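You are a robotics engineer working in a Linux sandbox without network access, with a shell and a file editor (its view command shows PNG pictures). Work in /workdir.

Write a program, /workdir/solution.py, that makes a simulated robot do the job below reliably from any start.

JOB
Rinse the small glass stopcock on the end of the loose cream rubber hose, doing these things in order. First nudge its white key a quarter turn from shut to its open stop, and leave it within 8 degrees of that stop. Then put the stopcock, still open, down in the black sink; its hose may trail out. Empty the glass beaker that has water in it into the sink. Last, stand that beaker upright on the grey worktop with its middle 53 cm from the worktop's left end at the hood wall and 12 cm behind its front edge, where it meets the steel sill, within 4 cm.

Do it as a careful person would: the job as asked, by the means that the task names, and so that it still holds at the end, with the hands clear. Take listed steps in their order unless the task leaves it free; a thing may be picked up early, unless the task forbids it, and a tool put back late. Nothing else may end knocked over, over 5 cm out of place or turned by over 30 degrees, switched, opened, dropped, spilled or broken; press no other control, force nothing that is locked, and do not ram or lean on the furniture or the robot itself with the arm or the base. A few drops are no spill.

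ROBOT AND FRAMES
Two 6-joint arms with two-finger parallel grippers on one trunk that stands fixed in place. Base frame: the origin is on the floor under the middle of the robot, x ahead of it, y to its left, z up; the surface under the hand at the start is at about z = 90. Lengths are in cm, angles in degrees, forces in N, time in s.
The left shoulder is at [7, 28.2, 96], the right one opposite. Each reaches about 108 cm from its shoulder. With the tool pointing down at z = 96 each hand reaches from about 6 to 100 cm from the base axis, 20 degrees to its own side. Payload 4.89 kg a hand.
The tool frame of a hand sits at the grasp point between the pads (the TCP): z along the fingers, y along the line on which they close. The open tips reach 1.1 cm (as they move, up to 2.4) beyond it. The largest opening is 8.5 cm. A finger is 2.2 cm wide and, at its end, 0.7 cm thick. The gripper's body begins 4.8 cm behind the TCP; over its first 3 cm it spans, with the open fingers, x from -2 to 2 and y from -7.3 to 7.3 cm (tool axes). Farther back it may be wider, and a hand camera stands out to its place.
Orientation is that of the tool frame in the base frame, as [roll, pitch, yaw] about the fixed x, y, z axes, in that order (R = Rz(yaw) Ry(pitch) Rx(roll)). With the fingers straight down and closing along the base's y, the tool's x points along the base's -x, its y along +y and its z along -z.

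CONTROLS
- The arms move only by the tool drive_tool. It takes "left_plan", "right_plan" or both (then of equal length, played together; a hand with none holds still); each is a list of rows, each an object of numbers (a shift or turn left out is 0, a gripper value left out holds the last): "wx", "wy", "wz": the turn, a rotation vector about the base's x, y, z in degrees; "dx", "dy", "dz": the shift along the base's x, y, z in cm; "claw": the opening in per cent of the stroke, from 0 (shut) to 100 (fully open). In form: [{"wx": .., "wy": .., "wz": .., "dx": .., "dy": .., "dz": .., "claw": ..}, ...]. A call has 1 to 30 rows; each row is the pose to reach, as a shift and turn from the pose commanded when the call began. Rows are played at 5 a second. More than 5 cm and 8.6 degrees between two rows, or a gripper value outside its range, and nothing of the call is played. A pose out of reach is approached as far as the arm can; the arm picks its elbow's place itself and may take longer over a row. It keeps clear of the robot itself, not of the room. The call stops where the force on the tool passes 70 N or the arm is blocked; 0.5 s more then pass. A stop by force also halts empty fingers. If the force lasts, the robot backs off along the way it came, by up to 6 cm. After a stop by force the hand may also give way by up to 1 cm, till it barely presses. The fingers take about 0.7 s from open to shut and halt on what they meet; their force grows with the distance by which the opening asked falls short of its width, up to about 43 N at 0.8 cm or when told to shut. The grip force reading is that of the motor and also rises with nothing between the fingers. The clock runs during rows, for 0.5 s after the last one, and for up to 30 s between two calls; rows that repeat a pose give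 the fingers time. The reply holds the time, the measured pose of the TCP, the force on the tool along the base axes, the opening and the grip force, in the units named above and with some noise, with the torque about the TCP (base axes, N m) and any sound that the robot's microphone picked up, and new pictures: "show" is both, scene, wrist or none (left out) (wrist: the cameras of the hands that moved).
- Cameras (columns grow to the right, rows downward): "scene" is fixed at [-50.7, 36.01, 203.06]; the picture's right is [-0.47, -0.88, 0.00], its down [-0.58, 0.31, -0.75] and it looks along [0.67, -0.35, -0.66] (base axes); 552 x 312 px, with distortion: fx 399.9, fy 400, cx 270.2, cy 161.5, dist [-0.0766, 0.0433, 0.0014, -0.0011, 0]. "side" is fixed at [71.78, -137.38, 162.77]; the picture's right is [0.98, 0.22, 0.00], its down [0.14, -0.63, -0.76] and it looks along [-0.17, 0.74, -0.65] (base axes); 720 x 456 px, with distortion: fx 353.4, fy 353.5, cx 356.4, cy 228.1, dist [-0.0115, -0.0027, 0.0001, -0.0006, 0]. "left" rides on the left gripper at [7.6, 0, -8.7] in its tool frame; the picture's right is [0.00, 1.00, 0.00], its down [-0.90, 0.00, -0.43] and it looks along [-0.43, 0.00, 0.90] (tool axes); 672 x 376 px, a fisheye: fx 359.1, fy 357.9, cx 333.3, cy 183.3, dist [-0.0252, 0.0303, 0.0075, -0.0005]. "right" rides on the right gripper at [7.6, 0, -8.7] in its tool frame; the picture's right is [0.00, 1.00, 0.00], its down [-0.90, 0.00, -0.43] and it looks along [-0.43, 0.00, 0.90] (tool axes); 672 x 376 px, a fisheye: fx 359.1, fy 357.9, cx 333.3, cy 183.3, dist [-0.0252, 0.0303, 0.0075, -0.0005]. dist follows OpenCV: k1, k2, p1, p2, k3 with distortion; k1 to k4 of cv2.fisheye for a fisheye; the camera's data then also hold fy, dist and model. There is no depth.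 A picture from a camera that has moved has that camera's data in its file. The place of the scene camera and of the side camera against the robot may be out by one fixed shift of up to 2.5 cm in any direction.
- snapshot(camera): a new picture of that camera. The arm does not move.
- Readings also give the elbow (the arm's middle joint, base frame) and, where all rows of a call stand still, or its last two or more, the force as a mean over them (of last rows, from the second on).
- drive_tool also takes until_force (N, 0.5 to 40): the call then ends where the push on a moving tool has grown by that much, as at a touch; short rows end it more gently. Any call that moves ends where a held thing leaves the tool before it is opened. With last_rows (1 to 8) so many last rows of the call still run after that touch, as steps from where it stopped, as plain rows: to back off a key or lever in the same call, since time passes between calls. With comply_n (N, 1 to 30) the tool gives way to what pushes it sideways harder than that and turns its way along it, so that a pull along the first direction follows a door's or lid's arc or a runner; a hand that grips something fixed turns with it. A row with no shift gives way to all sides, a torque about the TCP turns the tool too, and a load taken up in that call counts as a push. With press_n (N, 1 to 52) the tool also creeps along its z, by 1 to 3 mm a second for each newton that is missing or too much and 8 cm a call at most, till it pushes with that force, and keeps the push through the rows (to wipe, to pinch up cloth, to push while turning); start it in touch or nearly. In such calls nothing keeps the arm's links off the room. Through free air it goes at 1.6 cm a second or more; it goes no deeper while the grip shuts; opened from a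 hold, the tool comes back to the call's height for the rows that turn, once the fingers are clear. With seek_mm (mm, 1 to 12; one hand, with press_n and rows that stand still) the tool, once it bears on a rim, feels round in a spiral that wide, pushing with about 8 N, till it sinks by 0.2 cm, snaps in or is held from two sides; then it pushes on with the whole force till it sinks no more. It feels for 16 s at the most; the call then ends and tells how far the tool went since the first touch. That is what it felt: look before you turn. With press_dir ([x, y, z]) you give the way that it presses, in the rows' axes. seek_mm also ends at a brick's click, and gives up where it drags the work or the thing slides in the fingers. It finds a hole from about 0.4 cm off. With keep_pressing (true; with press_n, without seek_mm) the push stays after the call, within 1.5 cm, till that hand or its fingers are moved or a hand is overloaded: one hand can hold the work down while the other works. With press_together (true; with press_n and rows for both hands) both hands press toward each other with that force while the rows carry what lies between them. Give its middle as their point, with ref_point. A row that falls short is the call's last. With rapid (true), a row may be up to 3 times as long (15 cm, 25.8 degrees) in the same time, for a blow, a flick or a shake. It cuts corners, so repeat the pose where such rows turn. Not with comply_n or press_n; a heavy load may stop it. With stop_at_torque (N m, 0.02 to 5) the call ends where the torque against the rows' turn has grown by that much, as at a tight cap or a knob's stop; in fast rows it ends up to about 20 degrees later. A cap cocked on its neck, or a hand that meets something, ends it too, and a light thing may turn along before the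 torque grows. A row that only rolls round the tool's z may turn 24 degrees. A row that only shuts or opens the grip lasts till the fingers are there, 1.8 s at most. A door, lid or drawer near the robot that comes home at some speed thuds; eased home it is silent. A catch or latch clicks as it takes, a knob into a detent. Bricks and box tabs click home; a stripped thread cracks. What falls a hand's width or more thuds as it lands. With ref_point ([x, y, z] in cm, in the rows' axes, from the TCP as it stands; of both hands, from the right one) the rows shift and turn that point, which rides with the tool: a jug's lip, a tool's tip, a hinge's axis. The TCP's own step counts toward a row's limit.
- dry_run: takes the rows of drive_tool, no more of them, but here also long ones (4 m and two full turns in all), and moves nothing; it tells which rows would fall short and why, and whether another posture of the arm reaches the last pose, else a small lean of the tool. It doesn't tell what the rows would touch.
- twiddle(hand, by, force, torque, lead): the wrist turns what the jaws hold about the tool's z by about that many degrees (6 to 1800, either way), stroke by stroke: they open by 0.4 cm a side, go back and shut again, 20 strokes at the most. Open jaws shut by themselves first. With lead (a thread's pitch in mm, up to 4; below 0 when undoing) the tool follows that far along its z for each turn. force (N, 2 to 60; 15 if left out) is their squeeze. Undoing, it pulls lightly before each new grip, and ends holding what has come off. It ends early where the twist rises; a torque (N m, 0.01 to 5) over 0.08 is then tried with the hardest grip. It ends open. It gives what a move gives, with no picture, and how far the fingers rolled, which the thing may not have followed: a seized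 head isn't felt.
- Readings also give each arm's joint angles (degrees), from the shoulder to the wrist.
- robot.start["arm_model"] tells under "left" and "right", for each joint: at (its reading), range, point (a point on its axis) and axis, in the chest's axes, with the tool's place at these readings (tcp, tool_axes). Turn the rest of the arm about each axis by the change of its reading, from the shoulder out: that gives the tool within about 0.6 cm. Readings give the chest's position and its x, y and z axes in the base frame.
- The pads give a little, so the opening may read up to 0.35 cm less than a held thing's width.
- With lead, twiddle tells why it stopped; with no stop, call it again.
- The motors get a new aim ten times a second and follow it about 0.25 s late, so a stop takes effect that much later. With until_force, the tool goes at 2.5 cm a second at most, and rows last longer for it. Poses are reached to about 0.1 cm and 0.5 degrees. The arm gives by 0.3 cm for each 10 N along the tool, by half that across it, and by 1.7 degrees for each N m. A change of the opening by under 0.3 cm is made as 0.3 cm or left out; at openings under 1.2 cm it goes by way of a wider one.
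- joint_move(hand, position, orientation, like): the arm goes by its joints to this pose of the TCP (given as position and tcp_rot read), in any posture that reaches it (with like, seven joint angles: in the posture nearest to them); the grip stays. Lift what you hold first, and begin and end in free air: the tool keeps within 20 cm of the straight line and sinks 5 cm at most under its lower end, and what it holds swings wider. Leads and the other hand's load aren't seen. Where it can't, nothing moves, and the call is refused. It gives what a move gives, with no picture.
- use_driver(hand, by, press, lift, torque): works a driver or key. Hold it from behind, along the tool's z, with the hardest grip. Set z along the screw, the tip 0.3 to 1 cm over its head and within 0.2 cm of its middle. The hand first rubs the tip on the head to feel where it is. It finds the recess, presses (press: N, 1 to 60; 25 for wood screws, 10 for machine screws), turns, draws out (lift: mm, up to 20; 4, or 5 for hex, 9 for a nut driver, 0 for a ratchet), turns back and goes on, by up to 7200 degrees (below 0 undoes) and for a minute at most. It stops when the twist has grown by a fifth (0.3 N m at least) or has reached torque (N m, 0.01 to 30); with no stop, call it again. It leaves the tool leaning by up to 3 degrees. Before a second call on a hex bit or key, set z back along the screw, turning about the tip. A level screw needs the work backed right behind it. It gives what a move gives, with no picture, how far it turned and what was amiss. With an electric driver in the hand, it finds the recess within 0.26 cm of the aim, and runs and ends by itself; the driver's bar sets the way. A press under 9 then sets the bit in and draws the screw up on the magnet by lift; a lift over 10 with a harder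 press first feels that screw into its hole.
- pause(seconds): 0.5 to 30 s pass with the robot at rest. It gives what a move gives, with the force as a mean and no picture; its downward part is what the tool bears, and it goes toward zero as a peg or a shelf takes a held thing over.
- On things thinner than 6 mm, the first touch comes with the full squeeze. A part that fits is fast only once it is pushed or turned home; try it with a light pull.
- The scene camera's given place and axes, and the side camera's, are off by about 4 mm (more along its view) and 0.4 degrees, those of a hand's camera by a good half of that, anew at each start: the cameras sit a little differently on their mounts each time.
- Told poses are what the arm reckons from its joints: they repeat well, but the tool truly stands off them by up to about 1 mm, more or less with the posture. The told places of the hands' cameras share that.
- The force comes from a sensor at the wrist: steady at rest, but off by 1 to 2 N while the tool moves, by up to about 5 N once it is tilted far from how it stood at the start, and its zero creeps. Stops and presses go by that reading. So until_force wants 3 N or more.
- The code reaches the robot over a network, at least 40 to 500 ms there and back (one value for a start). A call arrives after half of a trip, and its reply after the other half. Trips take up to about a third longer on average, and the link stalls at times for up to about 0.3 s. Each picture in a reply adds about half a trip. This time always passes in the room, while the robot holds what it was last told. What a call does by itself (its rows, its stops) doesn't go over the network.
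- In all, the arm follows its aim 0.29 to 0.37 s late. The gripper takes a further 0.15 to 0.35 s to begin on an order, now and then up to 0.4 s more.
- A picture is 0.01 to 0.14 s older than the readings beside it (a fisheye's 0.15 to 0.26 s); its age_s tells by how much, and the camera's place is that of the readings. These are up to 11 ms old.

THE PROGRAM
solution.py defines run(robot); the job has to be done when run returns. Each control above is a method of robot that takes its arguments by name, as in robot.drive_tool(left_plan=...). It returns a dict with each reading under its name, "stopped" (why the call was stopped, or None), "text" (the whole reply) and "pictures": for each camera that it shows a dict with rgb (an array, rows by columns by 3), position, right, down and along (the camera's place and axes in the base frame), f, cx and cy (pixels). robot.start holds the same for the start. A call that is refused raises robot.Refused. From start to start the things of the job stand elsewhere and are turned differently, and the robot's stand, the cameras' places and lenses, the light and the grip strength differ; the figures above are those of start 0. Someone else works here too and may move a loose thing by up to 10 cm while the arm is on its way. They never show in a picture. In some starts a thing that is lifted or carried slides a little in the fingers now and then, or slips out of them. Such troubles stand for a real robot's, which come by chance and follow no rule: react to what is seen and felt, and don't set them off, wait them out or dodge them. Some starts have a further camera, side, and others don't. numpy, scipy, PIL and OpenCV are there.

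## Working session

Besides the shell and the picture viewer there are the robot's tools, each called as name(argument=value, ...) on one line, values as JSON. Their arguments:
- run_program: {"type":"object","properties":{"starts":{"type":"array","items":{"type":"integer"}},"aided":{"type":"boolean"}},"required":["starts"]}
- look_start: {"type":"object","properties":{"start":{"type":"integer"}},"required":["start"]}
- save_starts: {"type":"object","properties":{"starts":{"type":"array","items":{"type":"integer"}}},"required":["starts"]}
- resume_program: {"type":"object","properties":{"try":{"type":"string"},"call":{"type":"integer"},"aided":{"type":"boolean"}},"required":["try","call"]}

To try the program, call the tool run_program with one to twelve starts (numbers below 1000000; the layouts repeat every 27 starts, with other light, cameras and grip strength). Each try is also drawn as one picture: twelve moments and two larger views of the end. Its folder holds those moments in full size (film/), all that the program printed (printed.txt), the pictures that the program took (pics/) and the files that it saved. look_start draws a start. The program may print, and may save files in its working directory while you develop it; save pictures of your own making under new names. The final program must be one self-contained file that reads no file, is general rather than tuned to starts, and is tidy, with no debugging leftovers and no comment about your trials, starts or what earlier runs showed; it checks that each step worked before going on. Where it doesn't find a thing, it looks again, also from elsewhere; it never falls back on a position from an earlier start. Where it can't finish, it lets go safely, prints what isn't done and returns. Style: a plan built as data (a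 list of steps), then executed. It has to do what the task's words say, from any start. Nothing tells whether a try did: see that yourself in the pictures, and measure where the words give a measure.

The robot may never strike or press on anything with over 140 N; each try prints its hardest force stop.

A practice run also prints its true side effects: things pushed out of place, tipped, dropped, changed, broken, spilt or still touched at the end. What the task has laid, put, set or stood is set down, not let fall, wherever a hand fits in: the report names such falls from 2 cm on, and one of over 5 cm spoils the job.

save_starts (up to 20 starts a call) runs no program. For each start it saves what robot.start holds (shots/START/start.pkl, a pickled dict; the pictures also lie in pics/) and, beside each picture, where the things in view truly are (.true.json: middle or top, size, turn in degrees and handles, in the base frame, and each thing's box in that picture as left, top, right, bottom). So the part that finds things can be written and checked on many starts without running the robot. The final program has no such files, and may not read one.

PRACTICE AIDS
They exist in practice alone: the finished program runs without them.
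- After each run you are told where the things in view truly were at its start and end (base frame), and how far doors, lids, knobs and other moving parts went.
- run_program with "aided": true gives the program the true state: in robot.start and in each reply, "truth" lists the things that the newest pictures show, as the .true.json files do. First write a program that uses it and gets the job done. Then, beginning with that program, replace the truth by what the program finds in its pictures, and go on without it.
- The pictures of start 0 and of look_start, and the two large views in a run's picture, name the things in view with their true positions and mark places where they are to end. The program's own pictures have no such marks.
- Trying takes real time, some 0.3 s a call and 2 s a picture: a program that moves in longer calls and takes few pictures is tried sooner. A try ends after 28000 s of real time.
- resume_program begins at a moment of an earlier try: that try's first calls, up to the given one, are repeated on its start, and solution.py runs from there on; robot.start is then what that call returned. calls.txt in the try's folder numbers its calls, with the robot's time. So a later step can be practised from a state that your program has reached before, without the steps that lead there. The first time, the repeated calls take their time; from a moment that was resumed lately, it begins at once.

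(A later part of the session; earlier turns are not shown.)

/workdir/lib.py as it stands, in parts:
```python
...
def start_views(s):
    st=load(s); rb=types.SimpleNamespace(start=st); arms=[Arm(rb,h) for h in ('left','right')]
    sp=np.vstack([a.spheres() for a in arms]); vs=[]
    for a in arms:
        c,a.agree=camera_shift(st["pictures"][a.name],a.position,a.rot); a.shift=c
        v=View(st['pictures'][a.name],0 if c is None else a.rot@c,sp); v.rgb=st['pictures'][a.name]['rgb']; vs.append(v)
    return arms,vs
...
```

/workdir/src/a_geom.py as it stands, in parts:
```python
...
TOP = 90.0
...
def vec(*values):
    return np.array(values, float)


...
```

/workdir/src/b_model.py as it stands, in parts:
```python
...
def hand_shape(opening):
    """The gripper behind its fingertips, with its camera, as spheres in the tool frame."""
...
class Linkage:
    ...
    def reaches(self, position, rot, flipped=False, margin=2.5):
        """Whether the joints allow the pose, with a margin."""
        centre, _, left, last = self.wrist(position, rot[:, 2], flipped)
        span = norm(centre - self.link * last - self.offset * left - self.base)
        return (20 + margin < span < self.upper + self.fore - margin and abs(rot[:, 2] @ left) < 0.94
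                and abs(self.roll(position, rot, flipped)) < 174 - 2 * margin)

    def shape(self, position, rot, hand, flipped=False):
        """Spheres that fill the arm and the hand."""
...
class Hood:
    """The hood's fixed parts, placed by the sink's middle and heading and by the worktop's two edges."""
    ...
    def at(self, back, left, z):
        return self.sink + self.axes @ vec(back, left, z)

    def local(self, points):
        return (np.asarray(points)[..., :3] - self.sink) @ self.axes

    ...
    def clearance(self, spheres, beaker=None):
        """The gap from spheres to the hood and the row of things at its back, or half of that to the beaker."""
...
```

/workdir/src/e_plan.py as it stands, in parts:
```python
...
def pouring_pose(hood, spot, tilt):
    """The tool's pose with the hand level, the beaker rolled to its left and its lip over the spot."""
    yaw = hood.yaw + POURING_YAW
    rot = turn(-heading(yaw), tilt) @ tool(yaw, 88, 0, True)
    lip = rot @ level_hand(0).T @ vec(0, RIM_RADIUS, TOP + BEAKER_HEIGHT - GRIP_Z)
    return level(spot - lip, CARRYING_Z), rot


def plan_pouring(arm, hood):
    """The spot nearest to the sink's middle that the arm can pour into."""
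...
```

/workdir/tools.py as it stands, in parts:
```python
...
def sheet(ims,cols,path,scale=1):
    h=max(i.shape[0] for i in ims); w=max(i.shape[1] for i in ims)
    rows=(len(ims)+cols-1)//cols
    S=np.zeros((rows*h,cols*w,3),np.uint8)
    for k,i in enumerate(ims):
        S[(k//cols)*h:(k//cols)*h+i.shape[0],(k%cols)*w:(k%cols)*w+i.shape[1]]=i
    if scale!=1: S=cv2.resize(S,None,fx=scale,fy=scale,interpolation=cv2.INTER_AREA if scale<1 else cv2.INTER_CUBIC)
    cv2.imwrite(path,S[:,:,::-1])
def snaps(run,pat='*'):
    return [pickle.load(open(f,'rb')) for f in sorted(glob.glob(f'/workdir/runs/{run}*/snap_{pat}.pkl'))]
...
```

run_program(starts=[162,180,181,178,163,184,185,186,208], aided=true)

```text
start 162: the program ran to its end; ended at 212 s after 105 calls; force stops 0; side effects: none; picture: runs/013_start162/film.png
truly, at the start (base frame, cm): stopcock key middle [48.4, -0.2, 93.0], turned to 0.0 degrees (shut 0.0, open 90.0); glass stopcock middle [50.3, 2.6, 91.1], turned 55.0 degrees; cup sink top [68.0, 38.0, 75.7], turned -90.0 degrees; tall beaker middle [55.1, 15.7, 95.6], turned 105.0 degrees; cup sink middle [68.0, 38.0, 80.7], turned -90.0 degrees; hood worktop front top [47.5, -50.0, 90.0], turned -90.0 degrees; tube cap middle [70.7, 2.8, 100.3], turned -90.0 degrees; tube cap middle [69.7, 7.1, 100.3], turned -90.0 degrees; spare hose middle [66.1, -4.7, 92.8]; stirring rod middle [63.3, 5.0, 90.3], turned -94.0 degrees; assay tube middle [70.7, 2.8, 95.5], turned -90.0 degrees; assay tube middle [69.7, 7.1, 95.5], turned -90.0 degrees; small rack middle [72.0, 2.0, 92.6], turned -77.0 degrees; evaporating basin middle [71.0, -13.0, 91.8], turned -90.0 degrees; sponge middle [71.0, 20.5, 91.6]
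truly, at the end (base frame, cm): stopcock key middle [67.1, 39.6, 78.2], turned to 90.0 degrees (shut 0.0, open 90.0); glass stopcock middle [65.0, 36.4, 77.2], turned -98.0 degrees; cup sink top [68.0, 38.0, 75.7], turned -90.0 degrees; tall beaker middle [47.4, 0.0, 95.6], turned 105.0 degrees; cup sink middle [68.0, 38.0, 80.7], turned -90.0 degrees; hood worktop front top [47.5, -50.0, 90.0], turned -90.0 degrees; tube cap middle [70.7, 2.8, 100.3], turned -90.0 degrees; tube cap middle [69.7, 7.1, 100.3], turned -90.0 degrees; stirring rod middle [63.3, 5.0, 90.4], turned -94.0 degrees; hood light switch middle [25.2, 58.0, 130.1], turned to 11.0 degrees (shut -11.0, open 11.0); hood fan switch middle [25.2, 58.0, 115.1], turned to 11.0 degrees (shut -11.0, open 11.0); spare hose middle [54.6, 38.5, 87.8]; assay tube middle [70.7, 2.8, 95.5], turned -90.0 degrees; evaporating basin middle [71.0, -13.0, 91.8], turned -90.0 degrees; assay tube middle [69.7, 7.1, 95.5], turned -90.0 degrees; sponge middle [71.0, 20.5, 91.6]
truly, parts that move: stopcock key turns from 0 (shut) to 90 (open) degrees: 0 at the start, 0 to 90 on the way, 90 at the end; hood fan switch turns from -11 (shut) to 11 (open) degrees: 11 at the start, 11 to 11 on the way, 11 at the end; battery balance tare key slides from 0 (shut) to 2 (open) mm: -0 at the start, -0 to -0 on the way, -0 at the end; water tap lever turns from 0 (shut) to 80 (open) degrees: 0 at the start, 0 to 0 on the way, 0 at the end; hood light switch turns from -11 (shut) to 11 (open) degrees: 11 at the start, 11 to 11 on the way, 11 at the end
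Done.

start 180: the program ran to its end; ended at 149 s after 81 calls; force stops 0; side effects: none; picture: runs/013_start180/film.png
truly, at the start (base frame, cm): stopcock key middle [50.4, 4.0, 93.0], turned to 0.0 degrees (shut 0.0, open 90.0); glass stopcock middle [53.7, 3.1, 91.1], turned -15.0 degrees; cup sink top [68.0, 38.0, 75.7], turned -90.0 degrees; tall beaker middle [56.9, 15.7, 95.6], turned 1.0 degrees; cup sink middle [68.0, 38.0, 80.7], turned -90.0 degrees; hood worktop front top [47.5, -50.0, 90.0], turned -90.0 degrees; hood fan switch middle [25.2, 58.0, 115.1], turned to 11.0 degrees (shut -11.0, open 11.0); tube cap middle [70.7, 2.8, 100.3], turned -90.0 degrees; tube cap middle [69.7, 7.1, 100.3], turned -90.0 degrees; spare hose middle [63.0, -17.7, 91.4]; assay tube middle [70.7, 2.8, 95.5], turned -90.0 degrees; stirring rod middle [63.3, 5.0, 90.3], turned -94.0 degrees; assay tube middle [69.7, 7.1, 95.5], turned -90.0 degrees; evaporating basin middle [71.0, -13.0, 91.8], turned -90.0 degrees; small rack middle [72.0, 2.0, 92.6], turned -77.0 degrees; medium beaker middle [68.0, -37.0, 94.8], turned -62.0 degrees
truly, at the end (base frame, cm): stopcock key middle [50.3, 4.0, 93.0], turned to 0.0 degrees (shut 0.0, open 90.0); glass stopcock middle [53.6, 3.0, 91.1], turned -16.0 degrees; tall beaker middle [56.9, 15.7, 95.6], turned 1.0 degrees; cup sink middle [68.0, 38.0, 80.7], turned -90.0 degrees; hood worktop front top [47.5, -50.0, 90.0], turned -90.0 degrees; tube cap middle [70.7, 2.8, 100.3], turned -90.0 degrees; tube cap middle [69.7, 7.1, 100.3], turned -90.0 degrees; stirring rod middle [63.3, 5.0, 90.3], turned -94.0 degrees; assay tube middle [70.7, 2.8, 95.5], turned -90.0 degrees; assay tube middle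 [69.7, 7.1, 95.5], turned -90.0 degrees; small rack middle [72.0, 2.0, 92.6], turned -77.0 degrees; evaporating basin middle [71.0, -13.0, 91.8], turned -90.0 degrees; spare hose middle [63.0, -17.9, 91.4]; sponge middle [71.0, 20.5, 91.6]; teaspoon middle [63.5, -49.5, 90.7], turned -84.0 degrees; medium beaker middle [68.0, -37.0, 94.8], turned -62.0 degrees
truly, parts that move: stopcock key turns from 0 (shut) to 90 (open) degrees: 0 at the start, 0 to 0 on the way, 0 at the end; hood fan switch turns from -11 (shut) to 11 (open) degrees: 11 at the start, 11 to 11 on the way, 11 at the end; battery balance tare key slides from 0 (shut) to 2 (open) mm: -0 at the start, -0 to -0 on the way, -0 at the end
Could not yet nudge the key to its open stop: there is no free way for the right hand.
Could not yet nudge the key to its open stop: there is no free way for the right hand.
Could not yet nudge the key to its open stop: there is no free way for the right hand.
Could not yet nudge the key to its open stop: there is no free way for the right hand.
Could not yet nudge the key to its open stop: there is no free way for the right hand.
Could not yet nudge the key to its open stop: there is no free way for the right hand.
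Could not yet nudge the key to its open stop: there is no free way for the right hand.
Not done: nudge the key to its open stop; put the stopcock down in the sink; empty the beaker into the sink; stand the beaker at its place.

start 181: the program ran to its end; ended at 200 s after 105 calls; force stops 0; side effects: none; picture: runs/013_start181/film.png
truly, at the start (base frame, cm): stopcock key middle [59.5, -8.6, 93.0], turned to 0.0 degrees (shut 0.0, open 90.0); glass stopcock middle [59.1, -5.2, 91.1], turned 96.0 degrees; cup sink top [73.0, 33.0, 75.7], turned -90.0 degrees; tall beaker middle [53.3, 7.6, 95.6], turned -23.0 degrees; cup sink middle [73.0, 33.0, 80.7], turned -90.0 degrees; hood worktop front top [52.5, -55.0, 90.0], turned -90.0 degrees; spare hose middle [46.6, -0.2, 94.1]; hood light switch middle [30.2, 53.0, 130.1], turned to 11.0 degrees (shut -11.0, open 11.0); hood fan switch middle [30.2, 53.0, 115.1], turned to 11.0 degrees (shut -11.0, open 11.0); tube cap middle [75.7, -2.2, 100.3], turned -90.0 degrees; tube cap middle [74.7, 2.1, 100.3], turned -90.0 degrees; stirring rod middle [68.3, 0.0, 90.3], turned -94.0 degrees; assay tube middle [75.7, -2.2, 95.5], turned -90.0 degrees; assay tube middle [74.7, 2.1, 95.5], turned -90.0 degrees; evaporating basin middle [76.0, -18.0, 91.8], turned -90.0 degrees; small rack middle [77.0, -3.0, 92.6], turned -77.0 degrees
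truly, at the end (base frame, cm): stopcock key middle [77.1, 33.5, 79.6], turned to 90.0 degrees (shut 0.0, open 90.0); glass stopcock middle [74.1, 34.1, 77.2], turned 162.0 degrees; cup sink top [73.0, 33.0, 75.7], turned -90.0 degrees; tall beaker middle [52.1, -5.0, 95.6], turned -25.0 degrees; cup sink middle [73.0, 33.0, 80.7], turned -90.0 degrees; hood worktop front top [52.5, -55.0, 90.0], turned -90.0 degrees; tube cap middle [75.7, -2.2, 100.3], turned -90.0 degrees; tube cap middle [74.7, 2.1, 100.3], turned -90.0 degrees; stirring rod middle [68.3, 0.0, 90.3], turned -94.0 degrees; hood light switch middle [30.2, 53.0, 130.1], turned to 11.0 degrees (shut -11.0, open 11.0); hood fan switch middle [30.2, 53.0, 115.1], turned to 11.0 degrees (shut -11.0, open 11.0); assay tube middle [75.7, -2.2, 95.5], turned -90.0 degrees; spare hose middle [61.0, 28.3, 85.7]; evaporating basin middle [76.0, -18.0, 91.8], turned -90.0 degrees; assay tube middle [74.7, 2.1, 95.5], turned -90.0 degrees; sponge middle [76.0, 15.5, 91.6]
truly, parts that move: stopcock key turns from 0 (shut) to 90 (open) degrees: 0 at the start, 0 to 90 on the way, 90 at the end; hood light switch turns from -11 (shut) to 11 (open) degrees: 11 at the start, 11 to 11 on the way, 11 at the end; hood fan switch turns from -11 (shut) to 11 (open) degrees: 11 at the start, 11 to 11 on the way, 11 at the end; battery balance tare key slides from 0 (shut) to 2 (open) mm: -0 at the start, -0 to -0 on the way, -0 at the end; water tap lever turns from 0 (shut) to 80 (open) degrees: 0 at the start, 0 to 0 on the way, 0 at the end
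Done.

start 178: the program ran to its end; ended at 226 s after 112 calls; force stops 0; side effects: none; picture: runs/013_start178/film.png
truly, at the start (base frame, cm): stopcock key middle [46.8, 10.6, 93.0], turned to 0.0 degrees (shut 0.0, open 90.0); glass stopcock middle [50.2, 10.8, 91.1], turned 4.0 degrees; cup sink top [68.0, 43.0, 75.7], turned -90.0 degrees; tall beaker middle [49.9, 19.7, 95.6], turned -45.0 degrees; cup sink middle [68.0, 43.0, 80.7], turned -90.0 degrees; hood worktop front top [47.5, -45.0, 90.0], turned -90.0 degrees; hood fan switch middle [25.2, 63.0, 115.1], turned to 11.0 degrees (shut -11.0, open 11.0); spare hose middle [61.9, -5.7, 91.6]; tube cap middle [70.7, 7.8, 100.3], turned -90.0 degrees; tube cap middle [69.7, 12.1, 100.3], turned -90.0 degrees; stirring rod middle [63.3, 10.0, 90.3], turned -94.0 degrees; assay tube middle [70.7, 7.8, 95.5], turned -90.0 degrees; assay tube middle [69.7, 12.1, 95.5], turned -90.0 degrees; evaporating basin middle [71.0, -8.0, 91.8], turned -90.0 degrees
truly, at the end (base frame, cm): glass stopcock middle [69.5, 47.2, 78.3], turned -118.0 degrees; tall beaker middle [46.5, 4.5, 95.6], turned -55.0 degrees; cup sink middle [68.0, 43.0, 80.7], turned -90.0 degrees; hood worktop front top [47.5, -45.0, 90.0], turned -90.0 degrees; spare hose middle [51.6, 44.9, 90.3]; tube cap middle [70.7, 7.8, 100.3], turned -90.0 degrees; tube cap middle [69.7, 12.1, 100.3], turned -90.0 degrees; hood light switch middle [25.2, 63.0, 130.1], turned to 11.0 degrees (shut -11.0, open 11.0); stirring rod middle [63.3, 10.0, 90.3], turned -94.0 degrees; hood fan switch middle [25.2, 63.0, 115.1], turned to 11.0 degrees (shut -11.0, open 11.0); assay tube middle [70.7, 7.8, 95.5], turned -90.0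 degrees; evaporating basin middle [71.0, -8.0, 91.8], turned -90.0 degrees; assay tube middle [69.7, 12.1, 95.5], turned -90.0 degrees; sponge middle [71.0, 25.5, 91.6]; small rack middle [72.0, 7.0, 92.6], turned -77.0 degrees
truly, parts that move: stopcock key turns from 0 (shut) to 90 (open) degrees: 0 at the start, 0 to 90 on the way, 90 at the end; hood fan switch turns from -11 (shut) to 11 (open) degrees: 11 at the start, 11 to 11 on the way, 11 at the end; battery balance tare key slides from 0 (shut) to 2 (open) mm: -0 at the start, -0 to -0 on the way, -0 at the end; water tap lever turns from 0 (shut) to 80 (open) degrees: 0 at the start, 0 to 0 on the way, 0 at the end; hood light switch turns from -11 (shut) to 11 (open) degrees: 11 at the start, 11 to 11 on the way, 11 at the end
Done.

start 163: the program ran to its end; ended at 195 s after 104 calls; force stops 0; side effects: none; picture: runs/013_start163/film.png
truly, at the start (base frame, cm): stopcock key middle [60.0, -11.3, 93.0], turned to 0.0 degrees (shut 0.0, open 90.0); glass stopcock middle [59.8, -7.9, 91.1], turned 93.0 degrees; cup sink top [73.0, 33.0, 75.7], turned -90.0 degrees; tall beaker middle [58.1, 11.3, 95.6], turned 69.0 degrees; cup sink middle [73.0, 33.0, 80.7], turned -90.0 degrees; hood worktop front top [52.5, -55.0, 90.0], turned -90.0 degrees; tube cap middle [75.7, -2.2, 100.3], turned -90.0 degrees; assay tube middle [75.7, -2.2, 95.5], turned -90.0 degrees; stirring rod middle [68.3, 0.0, 90.3], turned -94.0 degrees; evaporating basin middle [76.0, -18.0, 91.8], turned -90.0 degrees; assay tube middle [74.7, 2.1, 95.5], turned -90.0 degrees; spare hose middle [44.6, 7.0, 89.7]; small rack middle [77.0, -3.0, 92.6], turned -77.0 degrees; medium beaker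 middle [73.0, -42.0, 94.8], turned -62.0 degrees; sponge middle [76.0, 15.5, 91.6]; weighing boat middle [87.0, -23.5, 90.5], turned -105.0 degrees
truly, at the end (base frame, cm): stopcock key middle [82.1, 32.2, 78.8], turned to 90.0 degrees (shut 0.0, open 90.0); glass stopcock middle [78.9, 33.5, 77.0], turned 149.0 degrees; cup sink top [73.0, 33.0, 75.7], turned -90.0 degrees; tall beaker middle [52.3, -5.2, 95.6], turned 69.0 degrees; cup sink middle [73.0, 33.0, 80.7], turned -90.0 degrees; hood worktop front top [52.5, -55.0, 90.0], turned -90.0 degrees; tube cap middle [75.7, -2.2, 100.3], turned -90.0 degrees; tube cap middle [74.7, 2.1, 100.3], turned -90.0 degrees; stirring rod middle [68.3, 0.0, 90.3], turned -94.0 degrees; hood light switch middle [30.2, 53.0, 130.1], turned to 11.0 degrees (shut -11.0, open 11.0); hood fan switch middle [30.2, 53.0, 115.1], turned to 11.0 degrees (shut -11.0, open 11.0); assay tube middle [75.7, -2.2, 95.5], turned -90.0 degrees; evaporating basin middle [76.0, -18.0, 91.8], turned -90.0 degrees; assay tube middle [74.7, 2.1, 95.5], turned -90.0 degrees; sponge middle [76.0, 15.5, 91.6]; spare hose middle [63.1, 28.2, 84.7]
truly, parts that move: stopcock key turns from 0 (shut) to 90 (open) degrees: 0 at the start, 0 to 90 on the way, 90 at the end; hood fan switch turns from -11 (shut) to 11 (open) degrees: 11 at the start, 11 to 11 on the way, 11 at the end; battery balance tare key slides from 0 (shut) to 2 (open) mm: -0 at the start, -0 to -0 on the way, -0 at the end; water tap lever turns from 0 (shut) to 80 (open) degrees: 0 at the start, 0 to 0 on the way, 0 at the end; hood light switch turns from -11 (shut) to 11 (open) degrees: 11 at the start, 11 to 11 on the way, 11 at the end
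Done.

start 184: the program ran to its end; ended at 234 s after 118 calls; force stops 0; side effects: none; picture: runs/013_start184/film.png
truly, at the start (base frame, cm): stopcock key middle [47.2, -22.5, 93.0], turned to 0.0 degrees (shut 0.0, open 90.0); glass stopcock middle [43.8, -22.7, 91.1], turned -177.0 degrees; cup sink top [73.0, 33.0, 75.7], turned -90.0 degrees; tall beaker middle [54.9, 10.1, 95.6], turned -32.0 degrees; cup sink middle [73.0, 33.0, 80.7], turned -90.0 degrees; hood worktop front top [52.5, -55.0, 90.0], turned -90.0 degrees; tube cap middle [75.7, -2.2, 100.3], turned -90.0 degrees; tube cap middle [74.7, 2.1, 100.3], turned -90.0 degrees; sponge middle [76.0, 15.5, 91.6]; stirring rod middle [68.3, 0.0, 90.3], turned -94.0 degrees; assay tube middle [75.7, -2.2, 95.5], turned -90.0 degrees; assay tube middle [74.7, 2.1, 95.5], turned -90.0 degrees; evaporating basin middle [76.0, -18.0, 91.8], turned -90.0 degrees; spare hose middle [18.1, -21.3, 88.0]
truly, at the end (base frame, cm): glass stopcock middle [74.9, 32.3, 78.9], turned 157.0 degrees; cup sink top [73.0, 33.0, 75.7], turned -90.0 degrees; tall beaker middle [52.3, -4.6, 95.6], turned -29.0 degrees; cup sink middle [73.0, 33.0, 80.7], turned -90.0 degrees; hood worktop front top [52.5, -55.0, 90.0], turned -90.0 degrees; tube cap middle [75.7, -2.2, 100.3], turned -90.0 degrees; tube cap middle [74.7, 2.1, 100.3], turned -90.0 degrees; stirring rod middle [68.3, 0.0, 90.3], turned -94.0 degrees; hood light switch middle [30.2, 53.0, 130.1], turned to 11.0 degrees (shut -11.0, open 11.0); hood fan switch middle [30.2, 53.0, 115.1], turned to 11.0 degrees (shut -11.0, open 11.0); assay tube middle [75.7, -2.2, 95.5], turned -90.0 degrees; spare hose middle [55.5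, 42.7, 91.2]; evaporating basin middle [76.0, -18.0, 91.8], turned -90.0 degrees; assay tube middle [74.7, 2.1, 95.5], turned -90.0 degrees; sponge middle [76.0, 15.5, 91.6]; small rack middle [77.0, -3.0, 92.6], turned -77.0 degrees
truly, parts that move: stopcock key turns from 0 (shut) to 90 (open) degrees: 0 at the start, 0 to 90 on the way, 90 at the end; hood fan switch turns from -11 (shut) to 11 (open) degrees: 11 at the start, 11 to 11 on the way, 11 at the end; battery balance tare key slides from 0 (shut) to 2 (open) mm: -0 at the start, -0 to -0 on the way, -0 at the end; top drawer slides from 0 (shut) to 380 (open) mm: 0 at the start, 0 to 0 on the way, 0 at the end; water tap lever turns from 0 (shut) to 80 (open) degrees: 0 at the start, 0 to 0 on the way, 0 at the end; hood light switch turns from -11 (shut) to 11 (open) degrees: 11 at the start, 11 to 11 on the way, 11 at the end
Done.

start 185: the program ran to its end; ended at 207 s after 106 calls; force stops 0; side effects: none; picture: runs/013_start185/film.png
truly, at the start (base frame, cm): stopcock key middle [45.8, 0.9, 93.0], turned to 0.0 degrees (shut 0.0, open 90.0); glass stopcock middle [43.1, -1.1, 91.1], turned -144.0 degrees; cup sink top [68.0, 43.0, 75.7], turned -90.0 degrees; tall beaker middle [50.5, 20.5, 95.6], turned 8.0 degrees; cup sink middle [68.0, 43.0, 80.7], turned -90.0 degrees; hood worktop front top [47.5, -45.0, 90.0], turned -90.0 degrees; hood fan switch middle [25.2, 63.0, 115.1], turned to 11.0 degrees (shut -11.0, open 11.0); tube cap middle [70.7, 7.8, 100.3], turned -90.0 degrees; spare hose middle [20.6, -13.5, 89.0]; tube cap middle [69.7, 12.1, 100.3], turned -90.0 degrees; stirring rod middle [63.3, 10.0, 90.3], turned -94.0 degrees; assay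 tube middle [70.7, 7.8, 95.5], turned -90.0 degrees; assay tube middle [69.7, 12.1, 95.5], turned -90.0 degrees
truly, at the end (base frame, cm): stopcock key middle [78.1, 44.8, 78.8], turned to 90.0 degrees (shut 0.0, open 90.0); glass stopcock middle [74.3, 45.2, 78.4], turned 174.0 degrees; cup sink top [68.0, 43.0, 75.7], turned -90.0 degrees; tall beaker middle [47.0, 5.2, 95.6], turned 9.0 degrees; cup sink middle [68.0, 43.0, 80.7], turned -90.0 degrees; hood worktop front top [47.5, -45.0, 90.0], turned -90.0 degrees; tube cap middle [70.7, 7.8, 100.3], turned -90.0 degrees; tube cap middle [69.7, 12.1, 100.3], turned -90.0 degrees; hood light switch middle [25.2, 63.0, 130.1], turned to 11.0 degrees (shut -11.0, open 11.0); stirring rod middle [63.3, 10.0, 90.3], turned -94.0 degrees; hood fan switch middle [25.2, 63.0, 115.1], turned to 11.0 degrees (shut -11.0, open 11.0); assay tube middle [70.7, 7.8, 95.5], turned -90.0 degrees; spare hose middle [52.4, 50.3, 90.0]; evaporating basin middle [71.0, -8.0, 91.8], turned -90.0 degrees; assay tube middle [69.7, 12.1, 95.5], turned -90.0 degrees; sponge middle [71.0, 25.5, 91.6]
truly, parts that move: stopcock key turns from 0 (shut) to 90 (open) degrees: 0 at the start, 0 to 90 on the way, 90 at the end; hood fan switch turns from -11 (shut) to 11 (open) degrees: 11 at the start, 11 to 11 on the way, 11 at the end; battery balance tare key slides from 0 (shut) to 2 (open) mm: -0 at the start, -0 to -0 on the way, -0 at the end; water tap lever turns from 0 (shut) to 80 (open) degrees: 0 at the start, 0 to 0 on the way, 0 at the end; hood light switch turns from -11 (shut) to 11 (open) degrees: 11 at the start, 11 to 11 on the way, 11 at the end
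Done.

start 186: the program ran to its end; ended at 202 s after 106 calls; force stops 0; side effects: none; picture: runs/013_start186/film.png
truly, at the start (base frame, cm): stopcock key middle [51.1, -9.0, 93.0], turned to 0.0 degrees (shut 0.0, open 90.0); glass stopcock middle [52.8, -11.9, 91.1], turned -61.0 degrees; cup sink top [73.0, 33.0, 75.7], turned -90.0 degrees; tall beaker middle [57.0, 8.6, 95.6], turned 142.0 degrees; cup sink middle [73.0, 33.0, 80.7], turned -90.0 degrees; hood worktop front top [52.5, -55.0, 90.0], turned -90.0 degrees; hood fan switch middle [30.2, 53.0, 115.1], turned to 11.0 degrees (shut -11.0, open 11.0); hood light switch middle [30.2, 53.0, 130.1], turned to 11.0 degrees (shut -11.0, open 11.0); tube cap middle [74.7, 2.1, 100.3], turned -90.0 degrees; tube cap middle [75.7, -2.2, 100.3], turned -90.0 degrees
truly, at the end (base frame, cm): stopcock key middle [77.6, 29.3, 78.3], turned to 89.1 degrees (shut 0.0, open 90.0); glass stopcock middle [75.3, 32.4, 78.5], turned 152.0 degrees; cup sink top [73.0, 33.0, 75.7], turned -90.0 degrees; tall beaker middle [51.9, -5.5, 95.6], turned 146.0 degrees; cup sink middle [73.0, 33.0, 80.7], turned -90.0 degrees; hood worktop front top [52.5, -55.0, 90.0], turned -90.0 degrees; tube cap middle [75.7, -2.2, 100.3], turned -90.0 degrees; tube cap middle [74.7, 2.1, 100.3], turned -90.0 degrees; stirring rod middle [68.3, 0.0, 90.3], turned -94.0 degrees; hood light switch middle [30.2, 53.0, 130.1], turned to 11.0 degrees (shut -11.0, open 11.0); hood fan switch middle [30.2, 53.0, 115.1], turned to 11.0 degrees (shut -11.0, open 11.0); assay tube middle [75.7, -2.2, 95.5], turned -90.0 degrees; evaporating basin middle [76.0, -18.0, 91.8], turned -90.0 degrees; assay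 tube middle [74.7, 2.1, 95.5], turned -90.0 degrees; spare hose middle [56.1, 43.0, 91.0]; sponge middle [76.0, 15.5, 91.6]
truly, parts that move: stopcock key turns from 0 (shut) to 90 (open) degrees: 0 at the start, 0 to 89.1 on the way, 89.1 at the end; hood fan switch turns from -11 (shut) to 11 (open) degrees: 11 at the start, 11 to 11 on the way, 11 at the end; hood light switch turns from -11 (shut) to 11 (open) degrees: 11 at the start, 11 to 11 on the way, 11 at the end; battery balance tare key slides from 0 (shut) to 2 (open) mm: -0 at the start, -0 to -0 on the way, -0 at the end; water tap lever turns from 0 (shut) to 80 (open) degrees: 0 at the start, 0 to 0 on the way, 0 at the end
Done.

start 208: the program ran to its end; ended at 204 s after 105 calls; force stops 0; side effects: none; picture: runs/013_start208/film.png
truly, at the start (base frame, cm): stopcock key middle [59.5, -8.6, 93.0], turned to 0.0 degrees (shut 0.0, open 90.0); glass stopcock middle [59.1, -5.2, 91.1], turned 96.0 degrees; cup sink top [73.0, 33.0, 75.7], turned -90.0 degrees; tall beaker middle [53.3, 7.6, 95.6], turned -23.0 degrees; cup sink middle [73.0, 33.0, 80.7], turned -90.0 degrees; hood worktop front top [52.5, -55.0, 90.0], turned -90.0 degrees; spare hose middle [46.6, -0.2, 94.1]; tube cap middle [75.7, -2.2, 100.3], turned -90.0 degrees; tube cap middle [74.7, 2.1, 100.3], turned -90.0 degrees; evaporating basin middle [76.0, -18.0, 91.8], turned -90.0 degrees; assay tube middle [75.7, -2.2, 95.5], turned -90.0 degrees; stirring rod middle [68.3, 0.0, 90.3], turned -94.0 degrees; assay tube middle [74.7, 2.1, 95.5], turned -90.0 degrees; small rack middle [77.0, -3.0, 92.6], turned -77.0 degrees; medium beaker middle [73.0, -42.0, 94.8], turned -62.0 degrees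; sponge middle [76.0, 15.5, 91.6]
truly, at the end (base frame, cm): glass stopcock middle [73.5, 34.3, 77.2], turned 164.0 degrees; cup sink top [73.0, 33.0, 75.7], turned -90.0 degrees; tall beaker middle [52.0, -5.4, 95.6], turned -21.0 degrees; cup sink middle [73.0, 33.0, 80.7], turned -90.0 degrees; hood worktop front top [52.5, -55.0, 90.0], turned -90.0 degrees; tube cap middle [75.7, -2.2, 100.3], turned -90.0 degrees; tube cap middle [74.7, 2.1, 100.3], turned -90.0 degrees; stirring rod middle [68.3, 0.0, 90.3], turned -94.0 degrees; hood light switch middle [30.2, 53.0, 130.1], turned to 11.0 degrees (shut -11.0, open 11.0); hood fan switch middle [30.2, 53.0, 115.1], turned to 11.0 degrees (shut -11.0, open 11.0); assay tube middle [75.7, -2.2, 95.5], turned -90.0 degrees; evaporating basin middle [76.0, -18.0, 91.8], turned -90.0 degrees; spare hose middle [60.9, 28.2, 85.7]; assay tube middle [74.7, 2.1, 95.5], turned -90.0 degrees; sponge middle [76.0, 15.5, 91.6]; small rack middle [77.0, -3.0, 92.6], turned -77.0 degrees
truly, parts that move: stopcock key turns from 0 (shut) to 90 (open) degrees: 0 at the start, 0 to 90 on the way, 90 at the end; hood fan switch turns from -11 (shut) to 11 (open) degrees: 11 at the start, 11 to 11 on the way, 11 at the end; battery balance tare key slides from 0 (shut) to 2 (open) mm: -0 at the start, -0 to -0 on the way, -0 at the end; water tap lever turns from 0 (shut) to 80 (open) degrees: 0 at the start, 0 to 0 on the way, 0 at the end; hood light switch turns from -11 (shut) to 11 (open) degrees: 11 at the start, 11 to 11 on the way, 11 at the end
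Done.
```

```bash
cd /workdir; python summ.py 013 | cut -c1-150; for s in 162 181 178 163 184 185 186 208; do echo $s $(grep HELD runs/013_start$s/log.txt | sed 's/.*beaker //; s/ yaw.*//; s/ tilt /t/; s/, /,/g'); done; grep "empty_beaker r" runs/013_start184/log.txt | cut -c1-100 | head -3
```

```text
162 0 (0.51,left,(15,-20,True),(1,30,-45)) keys 0.0 90.0 | F 4.6 nudge | lay 78.68 put 95.82 o 7.97 | bk [[71.2, 33.2, 104.3]] sc 
163 1 (1.44,left,(10,20,True),(2,20,45)) keys 0.0 90.0 | F 4.9 take_beaker | lay 78.52 put 95.8 o 7.85 | bk [[76.2, 27.8, 104.3]] sc 
178 16 (1.09,left,(40,0,True),(2,10,0)) keys 0.0 83.1 90.0 | F 6.8 empty_beaker | lay 78.92 put 99.66 o 7.92 | bk [[68.6, 36.8, 100.8]] sc 
180 18 (1.09,left,(5,-10,False),(0,30,0)) keys | F 1.2 grasp_collar | lay put o | bk  sc 
181 19 (0.61,left,(10,-20,False),(1,20,0)) keys 0.0 90.0 | F 5.5 empty_beaker | lay 78.74 put 95.84 o 7.71 | bk [[76.3, 28.0, 104.3]] sc 
184 22 (2.0,left,(30,0,False),(2,10,0)) keys 0.0 72.2 90.0 | F 3.2 take_beaker | lay 78.54 put 95.81 o 7.84 | bk [[76.2, 28.4, 104.3]] sc 
185 23 (2.0,left,(30,0,False),(2,10,315)) keys 0.0 90.0 | F 6.7 take_beaker | lay 78.37 put 95.87 o 7.85 | bk [[69.1, 37.3, 104.2]] sc 
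186 24 (2.0,right,(30,0,False),(2,10,0)) keys 0.0 89.1 | F 9.5 take_beaker | lay 78.49 put 95.83 o 7.92 | bk [[75.5, 27.7, 104.2]] sc 
208 19 (0.63,left,(10,-20,False),(1,20,0)) keys 0.0 90.0 | F 4.0 nudge | lay 78.77 put 95.8 o 7.81 | bk [[75.7, 27.7, 104.2]] sc 
162 [-0.2,0.1,0.1]t0 [-0.2,0.1,0.1]t0 [-0.2,-0.0,0.1]t0 [-0.2,0.0,0.1]t8 [-0.2,-0.0,0.1]t8 [-0.2,-0.0,0.1]t0
181 [-0.2,-0.1,0.3]t0 [-0.2,-0.1,0.3]t0 [-0.2,-0.1,0.3]t0 [-0.2,-0.1,0.3]t8 [-0.2,-0.1,0.3]t8 [-0.2,-0.1,0.4]t0
178 [-0.2,-0.0,0.2]t0 [-0.3,-0.0,0.2]t0 [-0.3,-0.0,0.2]t0 [-3.7,-0.0,-0.1]t1 [-3.7,-0.0,-0.1]t1 [-3.8,-0.0,-0.1]t8
163 [-0.2,0.1,0.1]t0 [-0.2,0.1,0.1]t0 [-0.2,0.0,0.2]t0 [-0.2,0.0,0.1]t8 [-0.2,0.0,0.1]t8 [-0.2,0.0,0.1]t0
184 [-0.1,-0.1,0.4]t0 [-0.1,-0.1,0.4]t0 [-0.2,-0.1,0.5]t0 [-0.2,-0.2,0.5]t8 [-0.2,-0.1,0.4]t8 [-0.1,-0.1,0.5]t0
185 [-0.2,-0.0,0.2]t0 [-0.2,0.1,0.3]t0 [-0.2,0.1,0.3]t0 [-0.3,0.1,0.3]t8 [-0.3,0.1,0.3]t8 [-0.2,0.0,0.3]t0
186 [-0.3,0.1,-0.5]t0 [-0.3,0.1,-0.5]t0 [-0.3,0.1,-0.5]t0 [-0.3,0.0,-0.4]t8 [-0.3,0.0,-0.4]t8 [-0.4,-0.0,-0.5]t0
208 [-0.2,-0.0,0.0]t0 [-0.3,0.1,0.1]t0 [-0.2,0.1,0.1]t0 [-0.3,-0.0,0.0]t8 [-0.3,-0.1,0.1]t8 [-0.3,-0.0,0.2]t0
c95 t182.7 empty_beaker r [75.93, 28.03, 104.52] F [-0.5, -0.8, -2.8] o 7.84 
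c97 t184.5 empty_beaker r [75.94, 28.02, 104.51] F [-0.7, -1.1, -2.8] o 7.84 
c98 t189.7 empty_beaker r [77.35, 26.09, 104.54] F [0.5, -1.3, -2.2] o 7.84 
```

```bash
cd /workdir && python - <<'E'
from lib import *
Q=[q for q in snaps('013_start178') if q['opening']>7.4 and q['opening']<8.2]
sheet([Q[2]['pic']['rgb'],Q[3]['pic']['rgb']],2,'v/a.png',.8)
for sk in ((73,43),(73,38),(73,33),(68,43),(68,38),(63,43),(63,38)):
    arms,_=start_views(0); hood=Hood(vec(*sk,90),0,33,15); a=arms[1]
    ok=lambda b,l:all(a.reaches(*pouring_pose(hood,hood.at(b,l,TOP),t),True,margin=1.5) for t in range(0,126,25))
    cl=lambda b,l:min(hood.clearance(a.shape(*pouring_pose(hood,hood.at(b,l,TOP),t),hand_shape(8),True)) for t in range(0,126,25))
    sp=hood.local(plan_pouring(a,hood))[:2]
    print(sk,sp.round(1),round(cl(*sp),1),[(b,max((l for l in range(-9,3) if ok(b,l)),default=None)) for b in (0,-3,-6,-8)])
E
```

```text
(73, 43) [-5.  -4.1] 2.3 [(0, -8), (-3, -6), (-6, -4), (-8, -3)]
(73, 38) [-1.  -2.4] 0.7 [(0, -3), (-3, -1), (-6, 1), (-8, 2)]
(73, 33) [ 0. -2.] 0.5 [(0, 2), (-3, 2), (-6, 2), (-8, 2)]
(68, 43) [-2.  -2.9] 0.9 [(0, -4), (-3, -3), (-6, -1), (-8, 0)]
(68, 38) [ 0. -2.] 0.5 [(0, 1), (-3, 2), (-6, 2), (-8, 2)]
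(63, 43) [ 0. -2.] 0.5 [(0, -1), (-3, 0), (-6, 2), (-8, 2)]
(63, 38) [ 0. -2.] 0.5 [(0, 2), (-3, 2), (-6, 2), (-8, 2)]
```

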